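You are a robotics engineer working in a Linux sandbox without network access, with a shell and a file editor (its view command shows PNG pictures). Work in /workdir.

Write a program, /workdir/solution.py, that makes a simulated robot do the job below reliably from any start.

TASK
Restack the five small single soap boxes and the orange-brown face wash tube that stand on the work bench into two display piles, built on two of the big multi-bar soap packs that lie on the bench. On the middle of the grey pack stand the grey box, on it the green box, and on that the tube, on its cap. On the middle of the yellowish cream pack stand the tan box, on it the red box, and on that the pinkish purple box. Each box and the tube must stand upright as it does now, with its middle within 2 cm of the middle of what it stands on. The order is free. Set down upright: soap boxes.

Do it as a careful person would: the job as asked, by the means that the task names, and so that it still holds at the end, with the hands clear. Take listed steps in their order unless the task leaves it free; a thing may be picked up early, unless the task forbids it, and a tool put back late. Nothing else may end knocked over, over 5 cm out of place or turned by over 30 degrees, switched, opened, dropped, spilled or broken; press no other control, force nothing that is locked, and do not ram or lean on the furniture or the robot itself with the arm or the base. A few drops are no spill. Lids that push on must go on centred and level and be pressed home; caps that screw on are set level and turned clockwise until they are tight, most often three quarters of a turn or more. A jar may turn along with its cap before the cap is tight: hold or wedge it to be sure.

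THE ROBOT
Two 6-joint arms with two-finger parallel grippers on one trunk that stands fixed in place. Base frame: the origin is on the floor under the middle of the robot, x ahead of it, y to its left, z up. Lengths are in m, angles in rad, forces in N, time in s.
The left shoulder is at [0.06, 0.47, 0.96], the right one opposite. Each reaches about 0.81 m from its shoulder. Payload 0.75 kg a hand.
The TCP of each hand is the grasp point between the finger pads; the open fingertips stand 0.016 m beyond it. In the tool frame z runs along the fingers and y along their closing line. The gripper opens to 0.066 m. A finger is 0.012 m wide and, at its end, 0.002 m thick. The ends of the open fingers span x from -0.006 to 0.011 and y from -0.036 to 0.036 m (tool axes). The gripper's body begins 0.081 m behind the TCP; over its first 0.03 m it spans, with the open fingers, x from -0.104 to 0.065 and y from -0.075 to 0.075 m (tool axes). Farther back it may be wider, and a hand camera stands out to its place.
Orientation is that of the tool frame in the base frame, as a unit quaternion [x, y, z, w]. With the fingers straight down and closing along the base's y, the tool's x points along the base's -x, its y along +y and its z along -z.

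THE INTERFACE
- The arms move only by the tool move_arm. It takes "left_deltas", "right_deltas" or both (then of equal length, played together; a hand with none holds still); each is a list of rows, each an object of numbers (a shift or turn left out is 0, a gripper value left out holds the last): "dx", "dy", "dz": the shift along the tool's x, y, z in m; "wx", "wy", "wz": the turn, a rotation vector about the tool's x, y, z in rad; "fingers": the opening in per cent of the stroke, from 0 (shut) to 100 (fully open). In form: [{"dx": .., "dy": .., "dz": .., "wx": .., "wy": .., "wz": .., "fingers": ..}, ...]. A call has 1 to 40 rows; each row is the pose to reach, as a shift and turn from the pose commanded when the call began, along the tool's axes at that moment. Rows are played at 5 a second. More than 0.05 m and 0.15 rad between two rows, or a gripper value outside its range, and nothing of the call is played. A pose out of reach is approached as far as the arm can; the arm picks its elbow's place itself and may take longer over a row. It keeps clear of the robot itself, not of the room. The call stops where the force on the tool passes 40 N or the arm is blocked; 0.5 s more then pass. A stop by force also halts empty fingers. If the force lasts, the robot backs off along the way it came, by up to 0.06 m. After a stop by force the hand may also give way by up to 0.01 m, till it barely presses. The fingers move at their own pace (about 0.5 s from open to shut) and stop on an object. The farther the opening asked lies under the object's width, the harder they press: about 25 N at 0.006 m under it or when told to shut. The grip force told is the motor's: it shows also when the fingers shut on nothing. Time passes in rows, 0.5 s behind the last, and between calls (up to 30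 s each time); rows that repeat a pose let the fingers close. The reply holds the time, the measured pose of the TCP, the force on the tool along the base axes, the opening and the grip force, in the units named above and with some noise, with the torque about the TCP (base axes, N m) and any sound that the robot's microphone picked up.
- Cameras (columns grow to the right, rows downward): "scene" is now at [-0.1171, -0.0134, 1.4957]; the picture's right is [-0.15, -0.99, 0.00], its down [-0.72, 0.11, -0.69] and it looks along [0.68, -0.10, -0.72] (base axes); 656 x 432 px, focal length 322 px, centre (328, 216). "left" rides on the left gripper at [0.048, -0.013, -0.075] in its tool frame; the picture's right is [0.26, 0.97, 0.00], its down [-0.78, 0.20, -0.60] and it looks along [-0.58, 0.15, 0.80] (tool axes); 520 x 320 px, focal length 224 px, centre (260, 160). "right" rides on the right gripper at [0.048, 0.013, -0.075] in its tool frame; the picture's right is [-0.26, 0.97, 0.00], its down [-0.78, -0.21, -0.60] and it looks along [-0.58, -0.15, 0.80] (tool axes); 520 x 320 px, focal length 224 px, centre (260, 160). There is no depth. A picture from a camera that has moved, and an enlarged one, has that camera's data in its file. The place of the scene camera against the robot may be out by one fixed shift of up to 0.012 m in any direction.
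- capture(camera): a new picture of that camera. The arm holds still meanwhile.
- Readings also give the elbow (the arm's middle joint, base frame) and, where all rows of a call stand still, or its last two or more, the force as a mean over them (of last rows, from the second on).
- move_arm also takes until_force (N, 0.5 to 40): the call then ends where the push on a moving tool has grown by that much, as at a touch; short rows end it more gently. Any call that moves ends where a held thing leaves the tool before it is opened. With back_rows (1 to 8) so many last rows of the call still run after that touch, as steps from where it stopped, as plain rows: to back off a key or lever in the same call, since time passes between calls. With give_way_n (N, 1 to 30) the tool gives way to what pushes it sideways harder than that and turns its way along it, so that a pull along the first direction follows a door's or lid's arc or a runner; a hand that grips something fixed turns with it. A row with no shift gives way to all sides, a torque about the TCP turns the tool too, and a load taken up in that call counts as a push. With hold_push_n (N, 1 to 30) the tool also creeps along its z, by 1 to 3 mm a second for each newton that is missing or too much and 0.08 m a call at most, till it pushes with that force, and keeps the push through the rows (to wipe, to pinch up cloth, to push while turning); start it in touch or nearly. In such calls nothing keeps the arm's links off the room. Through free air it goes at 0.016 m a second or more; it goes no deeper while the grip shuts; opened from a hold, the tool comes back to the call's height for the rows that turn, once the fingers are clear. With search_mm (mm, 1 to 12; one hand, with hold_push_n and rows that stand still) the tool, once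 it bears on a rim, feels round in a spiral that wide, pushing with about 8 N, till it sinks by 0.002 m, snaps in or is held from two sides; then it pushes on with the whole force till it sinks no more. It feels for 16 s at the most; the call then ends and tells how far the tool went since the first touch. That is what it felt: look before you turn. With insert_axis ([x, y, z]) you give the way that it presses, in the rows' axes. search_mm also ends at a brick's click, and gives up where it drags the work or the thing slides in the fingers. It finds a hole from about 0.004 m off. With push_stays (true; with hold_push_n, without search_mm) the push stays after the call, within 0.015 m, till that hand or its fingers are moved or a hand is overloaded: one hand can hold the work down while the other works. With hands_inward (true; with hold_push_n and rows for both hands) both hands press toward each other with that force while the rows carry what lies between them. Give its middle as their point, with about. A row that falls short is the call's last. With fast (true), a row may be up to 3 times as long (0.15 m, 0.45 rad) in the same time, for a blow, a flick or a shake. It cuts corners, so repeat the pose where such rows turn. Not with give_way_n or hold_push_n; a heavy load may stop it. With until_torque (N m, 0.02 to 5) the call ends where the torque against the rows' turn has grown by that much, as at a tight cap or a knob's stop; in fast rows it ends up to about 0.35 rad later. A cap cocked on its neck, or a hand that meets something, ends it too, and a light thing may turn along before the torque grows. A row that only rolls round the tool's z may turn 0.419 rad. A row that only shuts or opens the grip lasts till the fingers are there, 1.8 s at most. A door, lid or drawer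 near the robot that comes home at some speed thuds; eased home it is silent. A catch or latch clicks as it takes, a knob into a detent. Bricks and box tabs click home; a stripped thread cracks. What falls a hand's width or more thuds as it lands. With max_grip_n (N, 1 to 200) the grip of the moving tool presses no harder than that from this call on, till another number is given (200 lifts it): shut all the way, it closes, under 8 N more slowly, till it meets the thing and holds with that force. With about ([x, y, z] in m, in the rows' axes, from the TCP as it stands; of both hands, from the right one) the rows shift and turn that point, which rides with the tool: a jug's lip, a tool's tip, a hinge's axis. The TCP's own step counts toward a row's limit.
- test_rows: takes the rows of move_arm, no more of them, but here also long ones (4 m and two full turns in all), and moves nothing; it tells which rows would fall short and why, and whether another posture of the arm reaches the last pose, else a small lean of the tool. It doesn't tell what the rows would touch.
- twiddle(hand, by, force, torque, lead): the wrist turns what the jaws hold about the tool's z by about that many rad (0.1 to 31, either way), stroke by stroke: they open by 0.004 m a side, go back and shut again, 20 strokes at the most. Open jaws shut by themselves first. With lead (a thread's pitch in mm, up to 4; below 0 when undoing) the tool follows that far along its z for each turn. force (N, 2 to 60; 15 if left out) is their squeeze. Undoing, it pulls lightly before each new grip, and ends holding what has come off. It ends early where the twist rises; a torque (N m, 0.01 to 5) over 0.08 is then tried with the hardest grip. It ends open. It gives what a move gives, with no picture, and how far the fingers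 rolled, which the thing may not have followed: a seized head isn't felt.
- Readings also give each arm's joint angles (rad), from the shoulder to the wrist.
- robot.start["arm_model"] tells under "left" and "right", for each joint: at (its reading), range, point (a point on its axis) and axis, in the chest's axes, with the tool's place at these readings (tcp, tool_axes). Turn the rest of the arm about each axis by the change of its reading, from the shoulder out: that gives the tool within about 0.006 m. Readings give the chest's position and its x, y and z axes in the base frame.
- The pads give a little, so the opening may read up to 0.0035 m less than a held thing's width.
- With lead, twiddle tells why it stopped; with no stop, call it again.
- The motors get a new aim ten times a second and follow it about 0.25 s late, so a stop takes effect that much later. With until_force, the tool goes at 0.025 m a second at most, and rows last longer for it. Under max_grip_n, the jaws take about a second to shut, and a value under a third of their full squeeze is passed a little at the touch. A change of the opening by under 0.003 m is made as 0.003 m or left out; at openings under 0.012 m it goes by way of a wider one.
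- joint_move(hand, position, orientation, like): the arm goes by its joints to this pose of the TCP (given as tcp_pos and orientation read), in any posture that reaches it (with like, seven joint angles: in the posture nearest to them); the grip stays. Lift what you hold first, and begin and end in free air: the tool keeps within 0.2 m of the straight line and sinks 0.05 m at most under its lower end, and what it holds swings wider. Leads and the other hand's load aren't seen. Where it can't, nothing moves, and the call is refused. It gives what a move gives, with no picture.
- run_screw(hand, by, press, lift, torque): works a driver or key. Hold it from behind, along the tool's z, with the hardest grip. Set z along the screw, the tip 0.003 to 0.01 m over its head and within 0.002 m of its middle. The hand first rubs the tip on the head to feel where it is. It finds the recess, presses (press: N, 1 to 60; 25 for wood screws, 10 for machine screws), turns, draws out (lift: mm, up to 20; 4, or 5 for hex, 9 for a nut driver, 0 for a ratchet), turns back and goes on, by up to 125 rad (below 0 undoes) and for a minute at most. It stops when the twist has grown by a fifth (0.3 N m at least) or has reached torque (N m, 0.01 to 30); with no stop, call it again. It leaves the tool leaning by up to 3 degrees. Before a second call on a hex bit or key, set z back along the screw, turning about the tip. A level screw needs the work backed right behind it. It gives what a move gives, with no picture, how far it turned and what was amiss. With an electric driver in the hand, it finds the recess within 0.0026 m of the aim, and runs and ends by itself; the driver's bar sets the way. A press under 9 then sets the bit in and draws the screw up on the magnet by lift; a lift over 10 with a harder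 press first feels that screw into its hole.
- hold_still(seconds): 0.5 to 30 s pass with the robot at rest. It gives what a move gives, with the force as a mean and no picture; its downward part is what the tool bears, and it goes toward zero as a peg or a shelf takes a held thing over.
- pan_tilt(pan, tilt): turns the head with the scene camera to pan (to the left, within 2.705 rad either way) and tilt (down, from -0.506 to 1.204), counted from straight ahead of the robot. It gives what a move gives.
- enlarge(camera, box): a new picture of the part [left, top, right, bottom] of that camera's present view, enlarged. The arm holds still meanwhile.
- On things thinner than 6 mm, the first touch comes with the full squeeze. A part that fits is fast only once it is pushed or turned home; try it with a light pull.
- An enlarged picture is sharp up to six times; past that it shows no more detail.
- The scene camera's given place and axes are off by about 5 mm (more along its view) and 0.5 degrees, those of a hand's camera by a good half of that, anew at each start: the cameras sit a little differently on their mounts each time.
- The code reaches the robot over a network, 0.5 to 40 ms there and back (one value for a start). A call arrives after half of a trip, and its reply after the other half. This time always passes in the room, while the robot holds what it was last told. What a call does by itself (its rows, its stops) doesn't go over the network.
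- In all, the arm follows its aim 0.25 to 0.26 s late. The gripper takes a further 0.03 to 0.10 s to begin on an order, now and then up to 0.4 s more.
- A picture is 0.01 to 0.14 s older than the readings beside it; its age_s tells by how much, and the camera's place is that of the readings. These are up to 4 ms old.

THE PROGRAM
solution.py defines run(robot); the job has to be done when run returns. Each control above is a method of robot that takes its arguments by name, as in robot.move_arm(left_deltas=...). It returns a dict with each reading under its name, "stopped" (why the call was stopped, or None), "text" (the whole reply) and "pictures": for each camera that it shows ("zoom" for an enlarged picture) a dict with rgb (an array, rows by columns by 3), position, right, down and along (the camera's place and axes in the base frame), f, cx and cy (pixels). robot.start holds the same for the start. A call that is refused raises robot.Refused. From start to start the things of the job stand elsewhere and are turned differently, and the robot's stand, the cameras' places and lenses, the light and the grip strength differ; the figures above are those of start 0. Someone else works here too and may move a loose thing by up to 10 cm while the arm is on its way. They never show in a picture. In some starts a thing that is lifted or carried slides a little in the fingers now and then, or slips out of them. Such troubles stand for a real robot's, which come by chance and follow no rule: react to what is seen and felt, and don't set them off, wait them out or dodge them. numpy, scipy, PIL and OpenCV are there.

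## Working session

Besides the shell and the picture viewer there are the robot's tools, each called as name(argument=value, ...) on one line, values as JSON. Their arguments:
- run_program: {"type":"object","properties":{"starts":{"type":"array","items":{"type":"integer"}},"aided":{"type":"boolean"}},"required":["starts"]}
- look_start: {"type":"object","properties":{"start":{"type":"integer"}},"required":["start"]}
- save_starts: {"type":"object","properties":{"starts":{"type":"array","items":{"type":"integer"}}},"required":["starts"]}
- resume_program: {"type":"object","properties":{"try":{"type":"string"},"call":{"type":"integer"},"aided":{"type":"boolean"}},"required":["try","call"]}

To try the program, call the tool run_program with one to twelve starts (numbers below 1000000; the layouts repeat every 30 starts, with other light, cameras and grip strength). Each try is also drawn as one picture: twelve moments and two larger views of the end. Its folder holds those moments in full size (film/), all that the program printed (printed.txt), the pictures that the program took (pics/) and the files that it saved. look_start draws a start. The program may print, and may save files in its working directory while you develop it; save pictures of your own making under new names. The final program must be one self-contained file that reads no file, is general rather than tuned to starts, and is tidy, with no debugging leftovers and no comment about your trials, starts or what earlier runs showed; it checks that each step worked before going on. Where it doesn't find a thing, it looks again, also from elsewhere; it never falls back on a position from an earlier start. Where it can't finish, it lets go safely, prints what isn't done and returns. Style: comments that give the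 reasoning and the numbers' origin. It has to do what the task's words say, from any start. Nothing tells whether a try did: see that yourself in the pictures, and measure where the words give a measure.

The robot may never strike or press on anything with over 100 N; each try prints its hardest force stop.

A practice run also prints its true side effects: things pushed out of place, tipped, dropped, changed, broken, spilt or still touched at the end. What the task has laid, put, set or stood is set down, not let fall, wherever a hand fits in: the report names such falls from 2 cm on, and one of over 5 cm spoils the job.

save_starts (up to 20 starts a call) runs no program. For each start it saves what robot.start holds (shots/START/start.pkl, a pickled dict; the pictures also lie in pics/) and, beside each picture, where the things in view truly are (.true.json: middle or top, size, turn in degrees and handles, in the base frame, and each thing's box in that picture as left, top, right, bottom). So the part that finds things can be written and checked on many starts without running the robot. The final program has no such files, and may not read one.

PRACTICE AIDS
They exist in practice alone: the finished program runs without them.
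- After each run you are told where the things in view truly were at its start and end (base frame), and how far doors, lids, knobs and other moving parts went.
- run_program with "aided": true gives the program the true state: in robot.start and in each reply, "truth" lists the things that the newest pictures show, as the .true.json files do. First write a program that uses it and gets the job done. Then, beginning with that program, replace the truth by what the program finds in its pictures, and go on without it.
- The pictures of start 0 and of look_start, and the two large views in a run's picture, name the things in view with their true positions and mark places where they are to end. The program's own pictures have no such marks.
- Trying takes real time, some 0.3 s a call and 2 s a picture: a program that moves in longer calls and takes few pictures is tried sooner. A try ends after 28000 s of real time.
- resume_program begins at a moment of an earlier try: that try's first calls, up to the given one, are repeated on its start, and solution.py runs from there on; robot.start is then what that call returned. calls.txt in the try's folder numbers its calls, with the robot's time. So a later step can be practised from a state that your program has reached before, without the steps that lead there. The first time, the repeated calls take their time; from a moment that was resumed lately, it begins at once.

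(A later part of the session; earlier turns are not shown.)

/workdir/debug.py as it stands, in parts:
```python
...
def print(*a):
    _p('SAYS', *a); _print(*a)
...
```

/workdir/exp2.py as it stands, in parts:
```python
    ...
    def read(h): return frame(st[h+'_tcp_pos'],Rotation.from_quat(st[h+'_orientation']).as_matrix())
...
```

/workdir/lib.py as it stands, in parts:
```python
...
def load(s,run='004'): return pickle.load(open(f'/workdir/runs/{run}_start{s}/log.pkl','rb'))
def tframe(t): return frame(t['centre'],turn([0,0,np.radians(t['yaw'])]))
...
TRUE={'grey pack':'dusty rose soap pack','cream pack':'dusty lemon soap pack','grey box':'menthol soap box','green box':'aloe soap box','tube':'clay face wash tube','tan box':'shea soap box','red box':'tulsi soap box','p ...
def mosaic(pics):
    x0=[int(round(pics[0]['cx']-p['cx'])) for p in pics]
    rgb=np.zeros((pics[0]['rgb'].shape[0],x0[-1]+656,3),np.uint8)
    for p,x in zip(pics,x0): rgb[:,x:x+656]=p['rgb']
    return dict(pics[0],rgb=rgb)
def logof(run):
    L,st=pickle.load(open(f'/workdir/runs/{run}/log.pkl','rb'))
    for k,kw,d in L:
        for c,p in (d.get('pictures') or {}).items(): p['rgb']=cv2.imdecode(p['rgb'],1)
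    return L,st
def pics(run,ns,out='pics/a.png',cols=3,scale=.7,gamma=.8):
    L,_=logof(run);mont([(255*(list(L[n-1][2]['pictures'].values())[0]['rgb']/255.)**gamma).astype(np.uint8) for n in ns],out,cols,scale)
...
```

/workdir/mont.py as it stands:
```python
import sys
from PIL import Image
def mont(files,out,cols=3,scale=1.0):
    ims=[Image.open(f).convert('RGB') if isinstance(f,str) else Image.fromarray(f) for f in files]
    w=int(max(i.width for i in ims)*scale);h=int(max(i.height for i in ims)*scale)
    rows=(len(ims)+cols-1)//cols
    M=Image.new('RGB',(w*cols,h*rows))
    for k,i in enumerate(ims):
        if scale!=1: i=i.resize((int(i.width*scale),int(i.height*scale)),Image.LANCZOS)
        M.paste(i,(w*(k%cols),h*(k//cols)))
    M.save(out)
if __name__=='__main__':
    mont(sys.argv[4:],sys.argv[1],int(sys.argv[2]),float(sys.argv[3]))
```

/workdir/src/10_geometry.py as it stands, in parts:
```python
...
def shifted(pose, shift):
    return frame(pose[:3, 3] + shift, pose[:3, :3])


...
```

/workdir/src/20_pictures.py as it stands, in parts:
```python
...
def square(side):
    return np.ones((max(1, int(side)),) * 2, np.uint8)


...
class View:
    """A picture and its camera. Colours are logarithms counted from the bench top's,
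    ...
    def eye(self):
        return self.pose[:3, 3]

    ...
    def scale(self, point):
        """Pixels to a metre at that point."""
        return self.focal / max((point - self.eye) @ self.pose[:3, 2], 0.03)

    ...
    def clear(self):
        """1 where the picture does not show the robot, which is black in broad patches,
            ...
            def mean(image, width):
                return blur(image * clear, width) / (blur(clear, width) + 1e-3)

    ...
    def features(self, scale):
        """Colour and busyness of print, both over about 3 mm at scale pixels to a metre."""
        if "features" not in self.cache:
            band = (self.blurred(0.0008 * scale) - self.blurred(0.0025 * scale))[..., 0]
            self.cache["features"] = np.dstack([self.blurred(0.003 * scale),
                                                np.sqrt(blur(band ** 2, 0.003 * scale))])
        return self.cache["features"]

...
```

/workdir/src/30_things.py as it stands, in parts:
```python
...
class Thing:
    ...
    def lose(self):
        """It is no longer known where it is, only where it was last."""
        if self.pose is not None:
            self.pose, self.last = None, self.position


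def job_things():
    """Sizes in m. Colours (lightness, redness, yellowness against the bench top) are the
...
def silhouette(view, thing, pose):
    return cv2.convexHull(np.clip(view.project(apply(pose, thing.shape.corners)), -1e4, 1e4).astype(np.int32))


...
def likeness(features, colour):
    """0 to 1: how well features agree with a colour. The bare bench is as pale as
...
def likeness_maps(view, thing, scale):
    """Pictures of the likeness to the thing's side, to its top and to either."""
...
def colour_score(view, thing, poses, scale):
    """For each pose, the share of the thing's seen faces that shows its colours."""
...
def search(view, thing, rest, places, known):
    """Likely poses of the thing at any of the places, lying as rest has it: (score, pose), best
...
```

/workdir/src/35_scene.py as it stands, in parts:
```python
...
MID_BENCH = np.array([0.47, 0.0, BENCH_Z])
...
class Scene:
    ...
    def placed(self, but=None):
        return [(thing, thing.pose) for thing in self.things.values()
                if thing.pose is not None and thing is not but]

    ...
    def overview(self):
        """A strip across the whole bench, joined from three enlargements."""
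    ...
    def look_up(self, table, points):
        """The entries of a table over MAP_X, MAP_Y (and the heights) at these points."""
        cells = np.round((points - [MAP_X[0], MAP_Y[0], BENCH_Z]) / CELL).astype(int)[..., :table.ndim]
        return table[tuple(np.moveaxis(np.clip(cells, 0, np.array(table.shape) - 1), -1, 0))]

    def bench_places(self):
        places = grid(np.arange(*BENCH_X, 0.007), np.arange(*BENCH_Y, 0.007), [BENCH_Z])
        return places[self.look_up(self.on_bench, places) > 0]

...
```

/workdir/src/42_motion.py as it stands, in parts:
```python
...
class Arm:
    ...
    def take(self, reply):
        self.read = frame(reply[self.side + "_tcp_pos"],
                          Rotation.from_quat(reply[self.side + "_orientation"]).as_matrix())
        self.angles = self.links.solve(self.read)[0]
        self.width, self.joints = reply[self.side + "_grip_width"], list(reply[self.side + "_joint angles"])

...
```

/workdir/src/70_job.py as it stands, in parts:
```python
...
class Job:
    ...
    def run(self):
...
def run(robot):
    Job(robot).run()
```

```bash
cd /workdir && for s in 2 3 10 11 22; do echo == $s; cut -c1-200 runs/012_start$s/trace.txt | grep  "plan\|PICK\|PUT\|!!\|TROUBLE\|MISS\|find\|real\|still"; done
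```

```text
== 2
 53  60.5 plan grey box -> grey box 9.1 48
 53  60.5 plan tan box -> tan box 2.0 48
 56  67.9 PICK right tan box lean 38 head 90 [ 0.  0. 12.] 0.066
 68  80.7 !! stopped stopped in row 10 (right hand): the held thing left the tool; the commanded pose is now the measured one
 69  81.5 TROUBLE in follow the right arm was stopped: stopped in row 10 (right hand): the held thing left the tool; the commanded pose is now the measured one b1.13 a16
 82  86.0   find tan box 1.17 err [ 0.6  0.  -0.3] tilt 0/0.0
 82  86.0 plan grey box -> grey box 9.1 48
 82  86.0 plan tan box -> tan box 2.2 48
 87  95.8 PICK right tan box lean 38 head 79 [0. 0. 0.] 0.066
106 112.5 PUT [ 560.  -116.1  937.5]
132 130.5 plan grey box -> grey box 9.1 48
132 130.5 plan red box -> red box 5.8 168
136 143.0 PICK left grey box lean 15 head 90 [ 0.  0. 12.] 0.055
151 159.8   still tube b0.00 a0 err [-0.8  0.2 -0. ] tilt 0/0.0
152 159.8 PUT [457.3 136.5 940.5]
179 177.9 plan green box -> green box 0.7 48
182 185.6 PICK left green box lean 15 head 90 [0. 0. 0.] 0.066
199 207.8   still tube b0.23 a0 err [-0.8  0.2 -0. ] tilt 0/0.0
201 207.8 PUT [ 458.8  134.9 1004.5]
230 227.6 plan red box -> red box 5.8 168
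236 237.1 PICK right red box lean 15 head 90 [0. 0. 0.] 0.066
253 254.2 PUT [ 430. -280.  882.]
277 271.2 plan red box -> red box 0.8 48
280 278.2   still purple box b0.00 a0 err [ 1.3  0.4 -0.3] tilt 0/0.0
281 278.2 PICK right red box lean 52 head -31 [0. 0. 0.] 0.066
283 282.5   still red box b0.00 a0 err [ 1.5 -0.3  0. ] tilt 0/0.0
299 298.4 PUT [ 561.6 -116.1 1001.5]
327 317.5 plan purple box -> purple box 7.1 168
330 328.1 PICK right purple box lean 15 head -90 [0. 0. 0.] 0.055
346 347.7 PUT [ 490. -320.  882.]
371 364.9 plan purple box -> purple box 1.5 48
374 371.4 PICK right purple box lean 52 head -59 [0. 0. 0.] 0.066
376 375.1   still purple box b0.85 a3 err [0.5 0.4 0. ] tilt 0/0.0
392 391.5 PUT [ 565.  -114.6 1065.5]
421 411.3 plan tube -> tube 18.5 48
427 419.4 PICK left tube lean 53 head -104 [  0.   0. -12.] 0.066
447 438.7 PUT [ 461.   135.6 1121.5]
477 461.3 real 557 s, cpu 99 s, pictures 308, mem 580
== 3
 33  24.5   still tube b0.10 a0 err [ 1.3  0.3 -0. ] tilt 0/0.0
 56  59.7 plan grey box -> grey box 1.9 48
 60  64.9 PICK left grey box lean 45 head -90 [0. 0. 0.] 0.066
 80  86.4 PUT [607.9 155.4 940.5]
112 110.3 plan tan box -> tan box 7.5 48
112 110.3 plan green box -> green box 0.9 48
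116 120.9 PICK left green box lean 52 head 90 [0. 0. 0.] 0.066
134 142.1 PUT [ 610.4  154.9 1004.5]
165 163.5 plan tan box -> tan box 7.7 48
170 174.1 PICK left tan box lean 60 head -90 [18.  0.  0.] 0.066
188 191.5 PUT [599.7 -36.9 937.5]
215 210.8 plan red box -> red box 6.1 48
218 218.0 PICK right red box lean 60 head 90 [ 0.  0. 12.] 0.066
236 237.6 PUT [ 600.9  -37.1 1001.5]
267 260.4 plan purple box -> purple box 34.8 48
270 268.8 PICK right purple box lean 68 head 90 [-18.   0.  12.] 0.066
288 289.0 PUT [ 603.7  -35.9 1065.5]
317 308.9 plan tube -> tube 3.3 48
320 314.5 PICK left tube lean 75 head -15 [0. 0. 5.] 0.066
338 333.1 PUT [ 612.5  155.2 1121.5]
363 349.9 real 416 s, cpu 64 s, pictures 228, mem 599
== 10
 32  25.6   still grey box b-0.45 a1 err [-0.1  0.3 -0.3] tilt 0/0.0
 53  59.8 plan grey box -> grey box 1.5 48
 56  66.0 PICK left grey box lean 15 head 90 [0. 0. 0.] 0.066
 72  85.5 PUT [477.  128.9 940.5]
101 106.3 plan tan box -> tan box 2.9 48
105 113.8 PICK right tan box lean 38 head 90 [ 0.  0. 12.] 0.055
123 130.6 PUT [491.6 -46.9 937.5]
148 147.5 plan green box -> green box 1.1 48
152 154.6 PICK left green box lean 38 head -90 [0. 0. 0.] 0.066
174 177.1 PUT [ 480.5  129.1 1004.5]
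203 196.8 plan red box -> red box 1.0 48
208 203.9 PICK right red box lean 52 head 90 [0. 0. 0.] 0.066
227 221.7 PUT [ 493.8  -47.1 1001.5]
255 242.3 plan purple box -> purple box 17.2 168
258 256.1 PICK right purple box lean 8 head -90 [18.  0.  0.] 0.055
272 279.7 PUT [ 400. -280.  882.]
297 298.1 plan purple box -> purple box 1.1 48
300 305.8 PICK right purple box lean 52 head 120 [0. 0. 0.] 0.066
319 325.0 PUT [ 496.4  -45.9 1065.5]
350 346.7 plan tube -> tube 1.1 48
353 353.5 PICK left tube lean 75 head -105 [  0.   0. -15.] 0.066
373 373.8 PUT [ 483.3  128.3 1121.5]
397 390.4 real 468 s, cpu 77 s, pictures 250, mem 593
== 11
 46  45.0   still purple box b0.00 a0 err [-2.1 -0.4 -0.3] tilt 0/0.0
 55  59.9 plan grey box -> grey box 1.9 48
 58  65.6 PICK left grey box lean 23 head -90 [0. 0. 0.] 0.066
 77  82.5 PUT [514.3 142.5 940.5]
107 104.2 plan tan box -> tan box 3.7 48
111 111.5 PICK right tan box lean 45 head 90 [0. 0. 0.] 0.066
128 129.5 PUT [556.6 -18.4 937.5]
157 150.6 plan green box -> green box 0.8 48
162 157.4 PICK left green box lean 38 head -90 [0. 0. 0.] 0.066
183 176.5 PUT [ 516.7  141.6 1004.5]
211 195.4 plan red box -> red box 2.7 48
215 202.9 PICK right red box lean 53 head -91 [0. 0. 0.] 0.066
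218 206.9   still purple box b0.00 a0 err [-2.1 -0.4 -0.3] tilt 0/0.0
233 222.9 PUT [ 560.7  -16.2 1001.5]
263 244.8 plan purple box -> purple box 9.1 48
266 259.1 PICK right purple box lean 60 head 90 [-18.   0.  12.] 0.066
284 280.6 PUT [ 562.1  -14.6 1065.5]
312 298.8 plan tube -> tube 1.1 48
318 304.2 PICK left tube lean 75 head 6 [0. 0. 5.] 0.066
339 325.5 PUT [ 519.5  140.9 1121.5]
364 342.2 real 426 s, cpu 68 s, pictures 235, mem 589
== 22
 33  22.9   still tube b0.32 a0 err [-0.  -0.4 -0. ] tilt 0/0.0
 54  56.2 plan grey box -> grey box 1.6 48
 57  61.7 PICK left grey box lean 52 head -90 [0. 0. 0.] 0.066
 73  77.4 PUT [583.6 261.  940.5]
 99  95.5 plan tan box -> tan box 4.7 48
103 103.1 PICK left tan box lean 60 head -90 [ 0.  0. 12.] 0.066
121 120.1 PUT [595.    4.8 937.5]
147 138.4 plan green box -> green box 1.1 48
151 145.4 PICK left green box lean 52 head 90 [0. 0. 0.] 0.066
154 149.1   still tube b0.29 a0 err [ 0.  -0.4 -0. ] tilt 0/0.0
169 167.6 PUT [ 584.2  259.6 1004.5]
201 190.0 plan red box -> red box 42.1 48
204 198.6 PICK right red box lean 68 head 90 [-18.   0.  12.] 0.066
221 217.5 PUT [ 595.8    3.7 1001.5]
251 238.3 plan purple box -> purple box 11.9 48
254 249.5 PICK right purple box lean 68 head 90 [-18.   0.  12.] 0.066
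272 269.2 PUT [ 599.2    3.8 1065.5]
302 289.3 plan tube -> tube 3.2 48
305 296.2 PICK left tube lean 68 head -91 [  0.   0. -12.] 0.066
323 314.1 PUT [ 586.2  259.6 1121.5]
349 331.9 real 393 s, cpu 59 s, pictures 221, mem 585
```

```bash
cd /workdir && export OMP_NUM_THREADS=1 OPENBLAS_NUM_THREADS=1 && cat > t23.py <<'E'
from lib import *
L,st=logof('012_start17')
for n in range(798,820):
    k,kw,d=L[n-1]
    t=[t for t in d.get('truth',[]) or [] if 'tube' in t['name']]
    print(n,k,kw.get('box',kw.get('camera','')),d.get('left_grip_width'),t and (t[0]['centre'],t[0]['yaw'],t[0]['tilt']))
E
python t23.py; cat t10.py
```

```text
798 enlarge [102, 148, 225, 229] None ([0.522, 0.431, 0.935], 119.0, 0)
799 move_arm  0.0246 ([0.523, 0.428, 0.937], 110.0, 1)
800 enlarge [94, 136, 223, 221] None ([0.523, 0.428, 0.937], 110.0, 1)
801 move_arm  0.0085 ([0.517, 0.428, 0.948], 123.0, 5)
802 move_arm  0.0655 ([0.512, 0.424, 0.935], 123.0, 0)
803 enlarge [323, 117, 433, 189] None ([0.512, 0.424, 0.935], 123.0, 0)
804 enlarge [445, 148, 555, 220] None ([0.512, 0.424, 0.935], 123.0, 0)
805 enlarge [320, 136, 430, 208] None ([0.512, 0.424, 0.935], 123.0, 0)
806 enlarge [182, 172, 292, 244] None ([0.512, 0.424, 0.935], 123.0, 0)
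807 enlarge [317, 153, 427, 225] None ([0.512, 0.424, 0.935], 123.0, 0)
808 enlarge [260, 144, 370, 216] None ([0.512, 0.424, 0.935], 123.0, 0)
809 enlarge [260, 126, 370, 198] None ([0.512, 0.424, 0.935], 123.0, 0)
810 enlarge [0, 124, 287, 313] None ([0.512, 0.424, 0.935], 123.0, 0)
811 enlarge [182, 124, 469, 313] None ([0.512, 0.424, 0.935], 123.0, 0)
812 enlarge [364, 124, 651, 313] None ([0.512, 0.424, 0.935], 123.0, 0)
813 enlarge [150, 121, 309, 226] None ([0.512, 0.424, 0.935], 123.0, 0)
814 enlarge [330, 129, 440, 201] None ([0.512, 0.424, 0.935], 123.0, 0)
815 enlarge [332, 124, 442, 196] None ([0.512, 0.424, 0.935], 123.0, 0)
816 enlarge [327, 130, 437, 202] None ([0.512, 0.424, 0.935], 123.0, 0)
817 enlarge [327, 129, 437, 201] None ([0.512, 0.424, 0.935], 123.0, 0)
818 move_arm  0.0655 ([0.512, 0.424, 0.935], 123.0, 0)
819 enlarge [182, 172, 292, 244] None ([0.512, 0.424, 0.935], 123.0, 0)
# survey against stored pictures: zooms are cut from the stored close-ups
from lib import *
import time,sys
CAM=pickle.load(open('cam2.pkl','rb'));np.set_printoptions(suppress=True,linewidth=200,precision=1)
class Fake:
    def __init__(s,L): s.L=L
    def pan_tilt(s,**k):pass
    def hold_still(s,**k):pass
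    def capture(s,**k):return s.L[2][1]
    def enlarge(s,camera,box):
        c=s.L[2][1]['pictures']['scene'];k=656/(box[2]-box[0]);o=dict(c,f=c['f']*k,cx=(c['cx']-box[0])*k,cy=(c['cy']-box[1])*k)
        out=np.zeros((432,656,3),np.uint8)
        for p in [c]+[r['pictures']['zoom'] for t,r,_ in s.L if t=='tile' or (t.startswith('obj') and k>3)]:
            a=o['f']/p['f'];M=np.array([[a,0,o['cx']-.5-a*(p['cx']-.5)],[0,a,o['cy']-.5-a*(p['cy']-.5)]])
            cv2.warpAffine(p['rgb'],M,(656,432),out,cv2.INTER_CUBIC,cv2.BORDER_TRANSPARENT)
        return {'pictures':{'zoom':dict(o,rgb=out)}}
if __name__=='__main__':
  ims=[];SC={}
  for s in range(12):
    L=load(s);TR={t['name']:t for t in L[2][1]['truth']};S=Scene(Fake(L),[]);t0=time.time();S.aim_head();S.first_survey()
    C=CAM[s]@np.linalg.inv(S.plain.pose)
    E=np.array([(C@t.pose-tframe(TR[TRUE[n]]))[:3,3]*1e3 if t.pose is not None else [999]*3 for n,t in S.things.items()])
    print(s,'score',np.round([t.score for t in S.things.values()],2).tolist(),'err z',E[:,2].mean().round(1),'tilt %.2f'%np.degrees(tilt(C)),'max',np.abs(E-E.mean(0)).max().round(1),np.round(S.walls,2).tolist(),'%.0fs'%(time.time()-t0))
    h=(S.clutter<0).sum(2);im=np.dstack([np.clip(h*20,0,255),S.on_bench*60+150*np.any([distance_to(t,p,CELLS[:,:,2])<0 for t,p in S.placed()],0),S.was_bare*80]).astype(np.uint8)[::-1,::-1];ims.append(im.copy())
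  mont(ims,'pics/a.png',4,2.5)
```

```bash
cd /workdir && export OMP_NUM_THREADS=1 OPENBLAS_NUM_THREADS=1 && python -c "
from lib import *
pics('012_start17',[798,800,810,813],cols=2,scale=.7)"
```

```text
(no output)
```

View /workdir/pics/a.png

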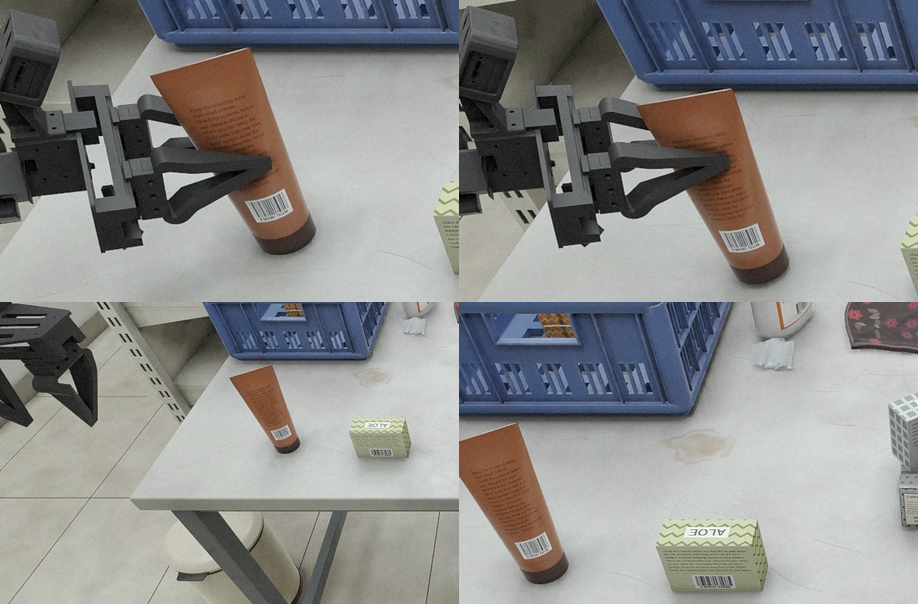

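```bash
cd /workdir && export OMP_NUM_THREADS=1 OPENBLAS_NUM_THREADS=1 && cat > replay.py <<'E'
# replays a logged run call by call (arguments ignored) and stops at a given call
import sys,os,pickle,cv2,numpy as np
class Stop(BaseException): pass
class Replay:
    class Refused(Exception): pass
    def __init__(s,run,until):
        s.L,s.start=pickle.load(open(f'/workdir/runs/{run}/log.pkl','rb'));s.n=0;s.until=until
    def __getattr__(s,k):
        def f(**kw):
            if s.n>=s.until: raise Stop()
            k0,kw0,d=s.L[s.n];s.n+=1
            if k0!=k: raise Stop('diverged at %d: %s for %s'%(s.n,k,k0))
            d=dict(d)
            if d.get('pictures'): d['pictures']={c:dict(p,rgb=cv2.imdecode(p['rgb'],1)) for c,p in d['pictures'].items()}
            return d
        return f
E
cat > t23.py <<'E'
from lib import *
from replay import *
np.set_printoptions(suppress=True,precision=3,linewidth=200)
R=Replay('012_start17',21);J=Job(R)
try: J.run()
except Stop as e: print(e)
S=J.scene
R.n=809;R.until=812
for a in S.arms: a.take(R.L[801][2])
T={t['name']:t for t in R.L[801][2]['truth']}
for n,t in S.things.items():
    if TRUE[n] in T: t.pose=shifted(tframe(T[TRUE[n]]),[0,.008,0])
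th=S.things['tube'];true=th.pose;th.lose()
ov=S.overview()
print(ov.white)
for sc,p in search(ov,th,np.eye(3),S.bench_places(),S.placed(th)): print(sc,p[:3,3])
print(colour_score(ov,th,true[None],ov.scale(true[:3,3])), S.look_up(S.on_bench,true[None,:3,3]))
m=likeness_maps(ov,th,0)
mont([(255*m).astype(np.uint8),np.dstack([255*ov.clear()]*3).astype(np.uint8)],'pics/a.png',1,.7)
E
python t23.py
```

```text
[ 5.29  -0.016  0.006]
0.8610551951886242 [ 0.62  -0.164  0.935]
0.856993237191965 [ 0.618 -0.168  0.935]
0.67068567611175 [ 0.72  -0.191  0.935]
0.6611437663137019 [ 0.711 -0.189  0.935]
0.59567959076242 [ 0.72  -0.128  0.935]
[0.257] [1]
```

View /workdir/pics/a.png

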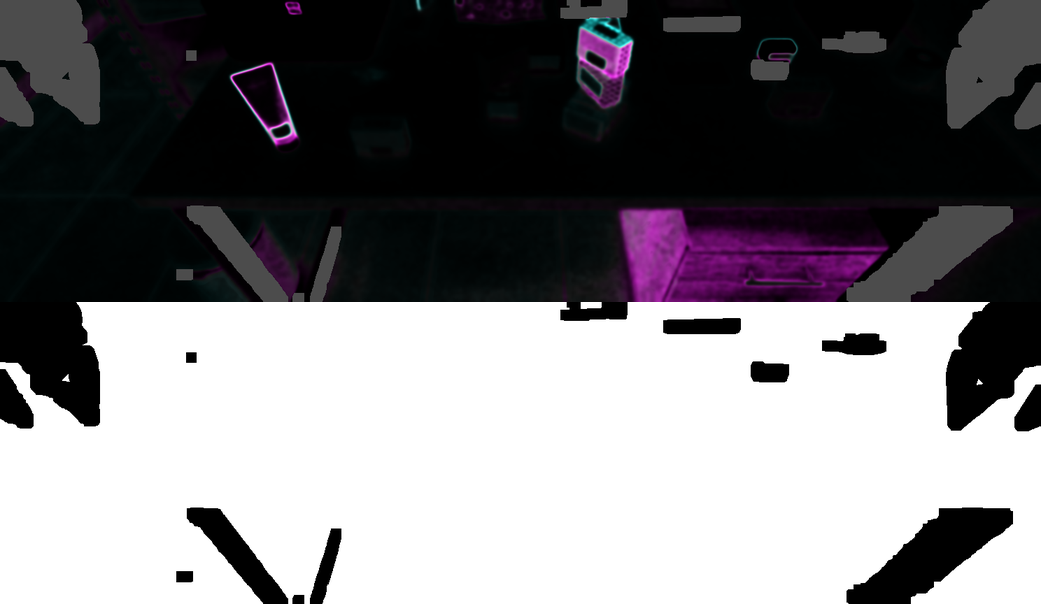

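```bash
cd /workdir && export OMP_NUM_THREADS=1 OPENBLAS_NUM_THREADS=1 && ls runs shots | tr '\n' ' ' && cat > t24.py <<'E'
# colours of the things in overviews of logged runs
from lib import *
import glob,os
np.set_printoptions(suppress=True,precision=2,linewidth=200)
TH=job_things();out=[]
for r in sorted(glob.glob('runs/0*/log.pkl')):
    run=r.split('/')[1]
    if run<'008': continue
    L,st=pickle.load(open(r,'rb'))
    idx=[i for i,(k,kw,d) in enumerate(L) if k=='enlarge' and kw['box'][0]==0 and kw['box'][2]==287]
    for i in idx[:1]+idx[-1:]:
        P=[dict(L[j][2]['pictures']['zoom']) for j in (i,i+1,i+2)]
        for p in P: p['rgb']=cv2.imdecode(p['rgb'],1)
        v=View(mosaic(P));T={t['name']:t for j in (i,i+1,i+2) for t in L[j][2].get('truth',[])}
        th=TH['tube']
        if TRUE['tube'] not in T: continue
        pose=tframe(T[TRUE['tube']]);F=v.features(v.scale(MID_BENCH))
        m=np.zeros(F.shape[:2],np.uint8);cv2.fillConvexPoly(m,silhouette(v,th,pose),1);m=cv2.erode(m,square(11))
        if m.sum()==0: continue
        f=F[m>0];print(run,i,np.round(pose[:3,3],2),int(T[TRUE['tube']]['yaw']),np.median(f,0),'lik %.2f'%likeness(f,th.colours[0]).mean(),'white',v.white)
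E
python t24.py
```

```text
runs: 003_start0 004_start0 004_start1 004_start10 004_start11 004_start2 004_start3 004_start4 004_start5 004_start6 004_start7 004_start8 004_start9 005_start4 005_start6 006_start1 007_start1 008_start1 008_start5 009_start0 009_start1 010_start2 010_start3 010_start4 010_start5 010_start6 010_start7 010_start8 010_start9 011_start10 011_start11 011_start14 011_start17 011_start2 011_start3 012_start10 012_start11 012_start17 012_start2 012_start22 012_start3  shots: 0 1 10 11 12 13 14 15 16 17 18 19 2 20 21 22 23 24 25 26 27 28 29 3 4 5 6 7 8 9 008_start1 7 [0.53 0.4  0.94] -170 [-0.72  0.38  0.44  0.03] lik 0.51 white [ 5.13  0.02 -0.  ]
008_start1 7 [0.53 0.4  0.94] -170 [-0.72  0.38  0.44  0.03] lik 0.51 white [ 5.13  0.02 -0.  ]
008_start5 7 [0.44 0.37 0.94] -105 [-0.36  0.07  0.11  0.14] lik 0.24 white [5.37 0.06 0.08]
008_start5 7 [0.44 0.37 0.94] -105 [-0.36  0.07  0.11  0.14] lik 0.24 white [5.37 0.06 0.08]
009_start0 7 [0.49 0.33 0.94] -5 [-0.22  0.04  0.06  0.08] lik 0.16 white [5.35 0.07 0.09]
009_start0 7 [0.49 0.33 0.94] -5 [-0.22  0.04  0.06  0.08] lik 0.16 white [5.35 0.07 0.09]
009_start1 7 [0.53 0.4  0.94] -170 [-0.72  0.39  0.45  0.03] lik 0.51 white [ 5.13  0.02 -0.  ]
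009_start1 369 [0.48 0.08 1.12] 104 [-0.85  0.46  0.53  0.08] lik 0.24 white [ 5.15  0.02 -0.  ]
010_start4 7 [0.56 0.43 0.94] -179 [-0.66  0.33  0.45  0.02] lik 0.57 white [5.38 0.03 0.05]
010_start4 7 [0.56 0.43 0.94] -179 [-0.66  0.33  0.45  0.02] lik 0.57 white [5.38 0.03 0.05]
010_start5 7 [0.44 0.37 0.94] -105 [-0.36  0.07  0.11  0.14] lik 0.24 white [5.37 0.06 0.08]
010_start5 7 [0.44 0.37 0.94] -105 [-0.36  0.07  0.11  0.14] lik 0.24 white [5.37 0.06 0.08]
010_start6 7 [0.51 0.37 0.94] -134 [-0.64  0.25  0.31  0.06] lik 0.57 white [5.5  0.04 0.04]
010_start6 7 [0.51 0.37 0.94] -134 [-0.64  0.25  0.31  0.06] lik 0.57 white [5.5  0.04 0.04]
010_start7 7 [0.48 0.36 0.94] 67 [-0.76  0.35  0.44  0.03] lik 0.43 white [ 5.46 -0.02  0.  ]
010_start7 7 [0.48 0.36 0.94] 67 [-0.76  0.35  0.44  0.03] lik 0.43 white [ 5.46 -0.02  0.  ]
010_start8 7 [0.53 0.35 0.94] -26 [-0.78  0.32  0.35  0.12] lik 0.47 white [5.05 0.07 0.1 ]
010_start8 7 [0.53 0.35 0.94] -26 [-0.78  0.32  0.35  0.12] lik 0.47 white [5.05 0.07 0.1 ]
010_start9 7 [0.44 0.45 0.94] 172 [-0.76  0.4   0.45  0.06] lik 0.47 white [5.23 0.   0.03]
010_start9 7 [0.44 0.45 0.94] 172 [-0.76  0.4   0.45  0.06] lik 0.47 white [5.23 0.   0.03]
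011_start10 7 [0.42 0.31 0.94] -105 [-0.47  0.17  0.2   0.11] lik 0.33 white [5.22 0.04 0.06]
011_start10 7 [0.42 0.31 0.94] -105 [-0.47  0.17  0.2   0.11] lik 0.33 white [5.22 0.04 0.06]
011_start11 7 [0.55 0.28 0.94] 6 [-0.77  0.33  0.33  0.05] lik 0.69 white [ 5.34 -0.01 -0.04]
011_start11 99 [0.55 0.28 0.94] 6 [-0.77  0.33  0.35  0.05] lik 0.68 white [ 5.34 -0.01 -0.04]
011_start14 7 [0.45 0.51 0.94] 121 [-0.99  0.48  0.58  0.06] lik 0.19 white [5.32 0.03 0.06]
011_start14 71 [0.45 0.51 0.94] 121 [-1.01  0.49  0.58  0.06] lik 0.19 white [5.33 0.03 0.06]
011_start17 7 [0.61 0.12 0.94] 163 [-0.79  0.38  0.38  0.06] lik 0.39 white [ 5.29 -0.02  0.01]
011_start17 182 [0.61 0.12 0.94] 163 [-0.79  0.39  0.4   0.06] lik 0.37 white [ 5.29 -0.02  0.01]
011_start2 7 [0.58 0.17 0.94] -14 [-0.74  0.36  0.35  0.08] lik 0.48 white [5.17 0.   0.05]
011_start2 7 [0.58 0.17 0.94] -14 [-0.74  0.36  0.35  0.08] lik 0.48 white [5.17 0.   0.05]
011_start3 7 [0.61 0.51 0.94] -14 [-0.67  0.32  0.34  0.13] lik 0.54 white [5.27 0.07 0.06]
011_start3 7 [0.61 0.51 0.94] -14 [-0.67  0.32  0.34  0.13] lik 0.54 white [5.27 0.07 0.06]
012_start10 7 [0.42 0.31 0.94] -105 [-0.48  0.17  0.21  0.11] lik 0.33 white [5.22 0.04 0.06]
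012_start10 394 [0.49 0.14 1.12] -71 [-0.65  0.2   0.2   0.14] lik 0.32 white [5.22 0.04 0.06]
012_start11 7 [0.55 0.28 0.94] 6 [-0.77  0.33  0.33  0.05] lik 0.69 white [ 5.34 -0.01 -0.04]
012_start11 361 [0.53 0.14 1.12] -77 [-0.81  0.28  0.28  0.31] lik 0.31 white [ 5.35 -0.01 -0.04]
012_start17 7 [0.61 0.12 0.94] 163 [-0.79  0.38  0.38  0.06] lik 0.39 white [ 5.29 -0.02  0.01]
012_start17 894 [0.51 0.42 0.94] 124 [-0.89  0.47  0.56  0.06] lik 0.19 white [ 5.29 -0.02  0.01]
012_start2 7 [0.58 0.17 0.94] -14 [-0.75  0.35  0.35  0.08] lik 0.50 white [5.17 0.   0.05]
012_start2 474 [0.47 0.14 1.12] 10 [-0.88  0.43  0.48  0.02] lik 0.35 white [ 5.17 -0.    0.05]
012_start22 7 [0.5  0.48 0.94] -1 [-0.52  0.16  0.24  0.12] lik 0.35 white [5.25 0.05 0.07]
012_start22 346 [0.6  0.26 1.12] 22 [-0.93  0.46  0.53  0.02] lik 0.26 white [5.27 0.05 0.07]
012_start3 7 [0.61 0.51 0.94] -14 [-0.67  0.32  0.34  0.13] lik 0.54 white [5.27 0.07 0.06]
012_start3 360 [0.62 0.16 1.12] -56 [-0.99  0.37  0.4   0.13] lik 0.39 white [5.28 0.07 0.05]
```

```bash
cd /workdir && export OMP_NUM_THREADS=1 OPENBLAS_NUM_THREADS=1 && cat > t25.py <<'E'
# all slides / slips in the logged runs
from lib import *
import re
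np.set_printoptions(suppress=True,precision=3,linewidth=200)
for f in sorted(glob.glob('runs/01*/trace.txt')):
    run=f.split('/')[1];lines=open(f).read().split('\n');out=[];pick=None;k=0;npick=0
    for l in lines:
        if 'PICK' in l: pick=l.split('PICK')[1].split('lean')[0].strip();k=0;npick+=1;t0=float(l.split()[1])
        m=re.search(r'load \[(\S+) (\S+) (\S+)\|(\S+) (\S+) (\S+)\]',l)
        if m:
            k+=1;v=np.array(list(map(float,m.groups())))
            if k==1:t0=float(l.split()[1])
            if np.linalg.norm(v[:3])>3.5 and k>1: out.append('#%d %s chk%d +%.0fs %.0fmm %.0fdeg'%(npick,pick,k,float(l.split()[1])-t0,np.linalg.norm(v[:3]),np.linalg.norm(v[3:])))
        if '!! stopped' in l and 'left the tool' in l or 'SAYS' in l and 'slipped' in l: out.append('#%d %s OUT after chk%d call %s'%(npick,pick,k,l.split()[0]))
    print(run,npick,out)
for run,n,name in (('012_start2',68,'tan box'),):
    L,_=pickle.load(open(f'runs/{run}/log.pkl','rb'))
    for i in range(n-6,n+2):
        k,kw,d=L[i-1];t=[t for t in d.get('truth',[]) or [] if t['name']==TRUE[name]]
        print(i,k,d.get('t'),d.get('right_tcp_pos'),d.get('right_grip_width'),t and (t[0]['centre'],t[0]['yaw'],t[0]['tilt']))
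E
python t25.py
```

```text
010_start3 0 []
010_start4 9 []
010_start5 6 ['#4 right red box chk4 +12s 5mm 1deg', '#6 left tube chk2 +3s 14mm 0deg']
010_start6 7 ['#1 left grey box chk4 +12s 5mm 0deg', '#3 left green box chk3 +6s 6mm 2deg', '#7 left tube chk2 +3s 4mm 2deg', '#7 left tube chk3 +10s 5mm 2deg']
010_start7 6 ['#6 left tube chk3 +11s 4mm 1deg']
010_start8 7 []
010_start9 9 ['#4 right red box chk4 +14s 6mm 0deg']
011_start10 6 []
011_start11 7 ['#1 left grey box chk5 +8s 31mm 15deg', '#1 left grey box chk6 +20s 6mm 13deg', '#3 right tan box chk4 +8s 5mm 4deg', '#4 left green box chk2 +2s 5mm 2deg', '#4 left green box chk3 +7s 9mm 3deg']
011_start14 8 ['#1 left grey box OUT after chk2 call 62', '#2 left grey box chk3 +6s 6mm 0deg', '#3 left green box chk2 +2s 5mm 2deg', '#3 left green box chk4 +9s 5mm 2deg']
011_start17 8 ['#1 right tan box chk4 +12s 4mm 2deg', '#2 right red box chk2 +2s 24mm 0deg', '#7 left tube chk2 +2s 23mm 0deg', '#7 left tube chk3 +7s 17mm 2deg']
011_start2 6 ['#1 right tan box chk3 +5s 12mm 5deg', '#3 left green box chk3 +8s 6mm 0deg']
011_start3 7 ['#4 right tan box chk3 +9s 4mm 4deg', '#7 left tube chk3 +7s 5mm 1deg']
012_start10 7 []
012_start11 6 ['#2 right tan box chk2 +2s 7mm 1deg', '#6 left tube chk3 +9s 8mm 2deg']
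012_start17 24 ['#1 right tan box chk2 +2s 7mm 1deg', '#1 right tan box chk3 +9s 29mm 6deg', '#5 left tube chk2 +2s 35mm 1deg', '#5 left tube chk3 +5s 22mm 0deg', '#13 left tube chk3 +4s 6mm 2deg', '#19 left tube chk2 +2s 33mm 2deg', '#19 left tube OUT after chk2 call 801']
012_start2 9 ['#1 right tan box OUT after chk2 call 68', '#2 right tan box chk3 +5s 5mm 2deg', '#5 right red box chk2 +2s 33mm 0deg', '#7 right purple box chk2 +2s 29mm 0deg']
012_start22 6 []
012_start3 6 ['#1 left grey box chk4 +8s 22mm 2deg', '#2 left green box chk2 +2s 31mm 1deg']
62 move_arm 74.4 [0.3659, -0.1715, 0.8946] 0.0659 ([0.366, -0.171, 0.882], 90.0, 0)
63 capture None None None ([0.366, -0.171, 0.882], 90.0, 0)
64 move_arm 75.7 [0.367, -0.1706, 0.8948] 0.0362 ([0.367, -0.171, 0.882], 90.0, 0)
65 capture None None None ([0.367, -0.171, 0.882], 90.0, 0)
66 move_arm 77.5 [0.3653, -0.1713, 0.9272] 0.0362 ([0.365, -0.172, 0.914], 90.0, 0)
67 capture None None None ([0.365, -0.172, 0.914], 90.0, 0)
68 move_arm 80.7 [0.4517, -0.1664, 0.9981] 0.0 ([0.436, -0.149, 0.882], 79.0, 0)
69 joint_move 81.5 [0.4514, -0.1664, 0.9981] 0.0 ([0.436, -0.149, 0.882], 79.0, 0)
```

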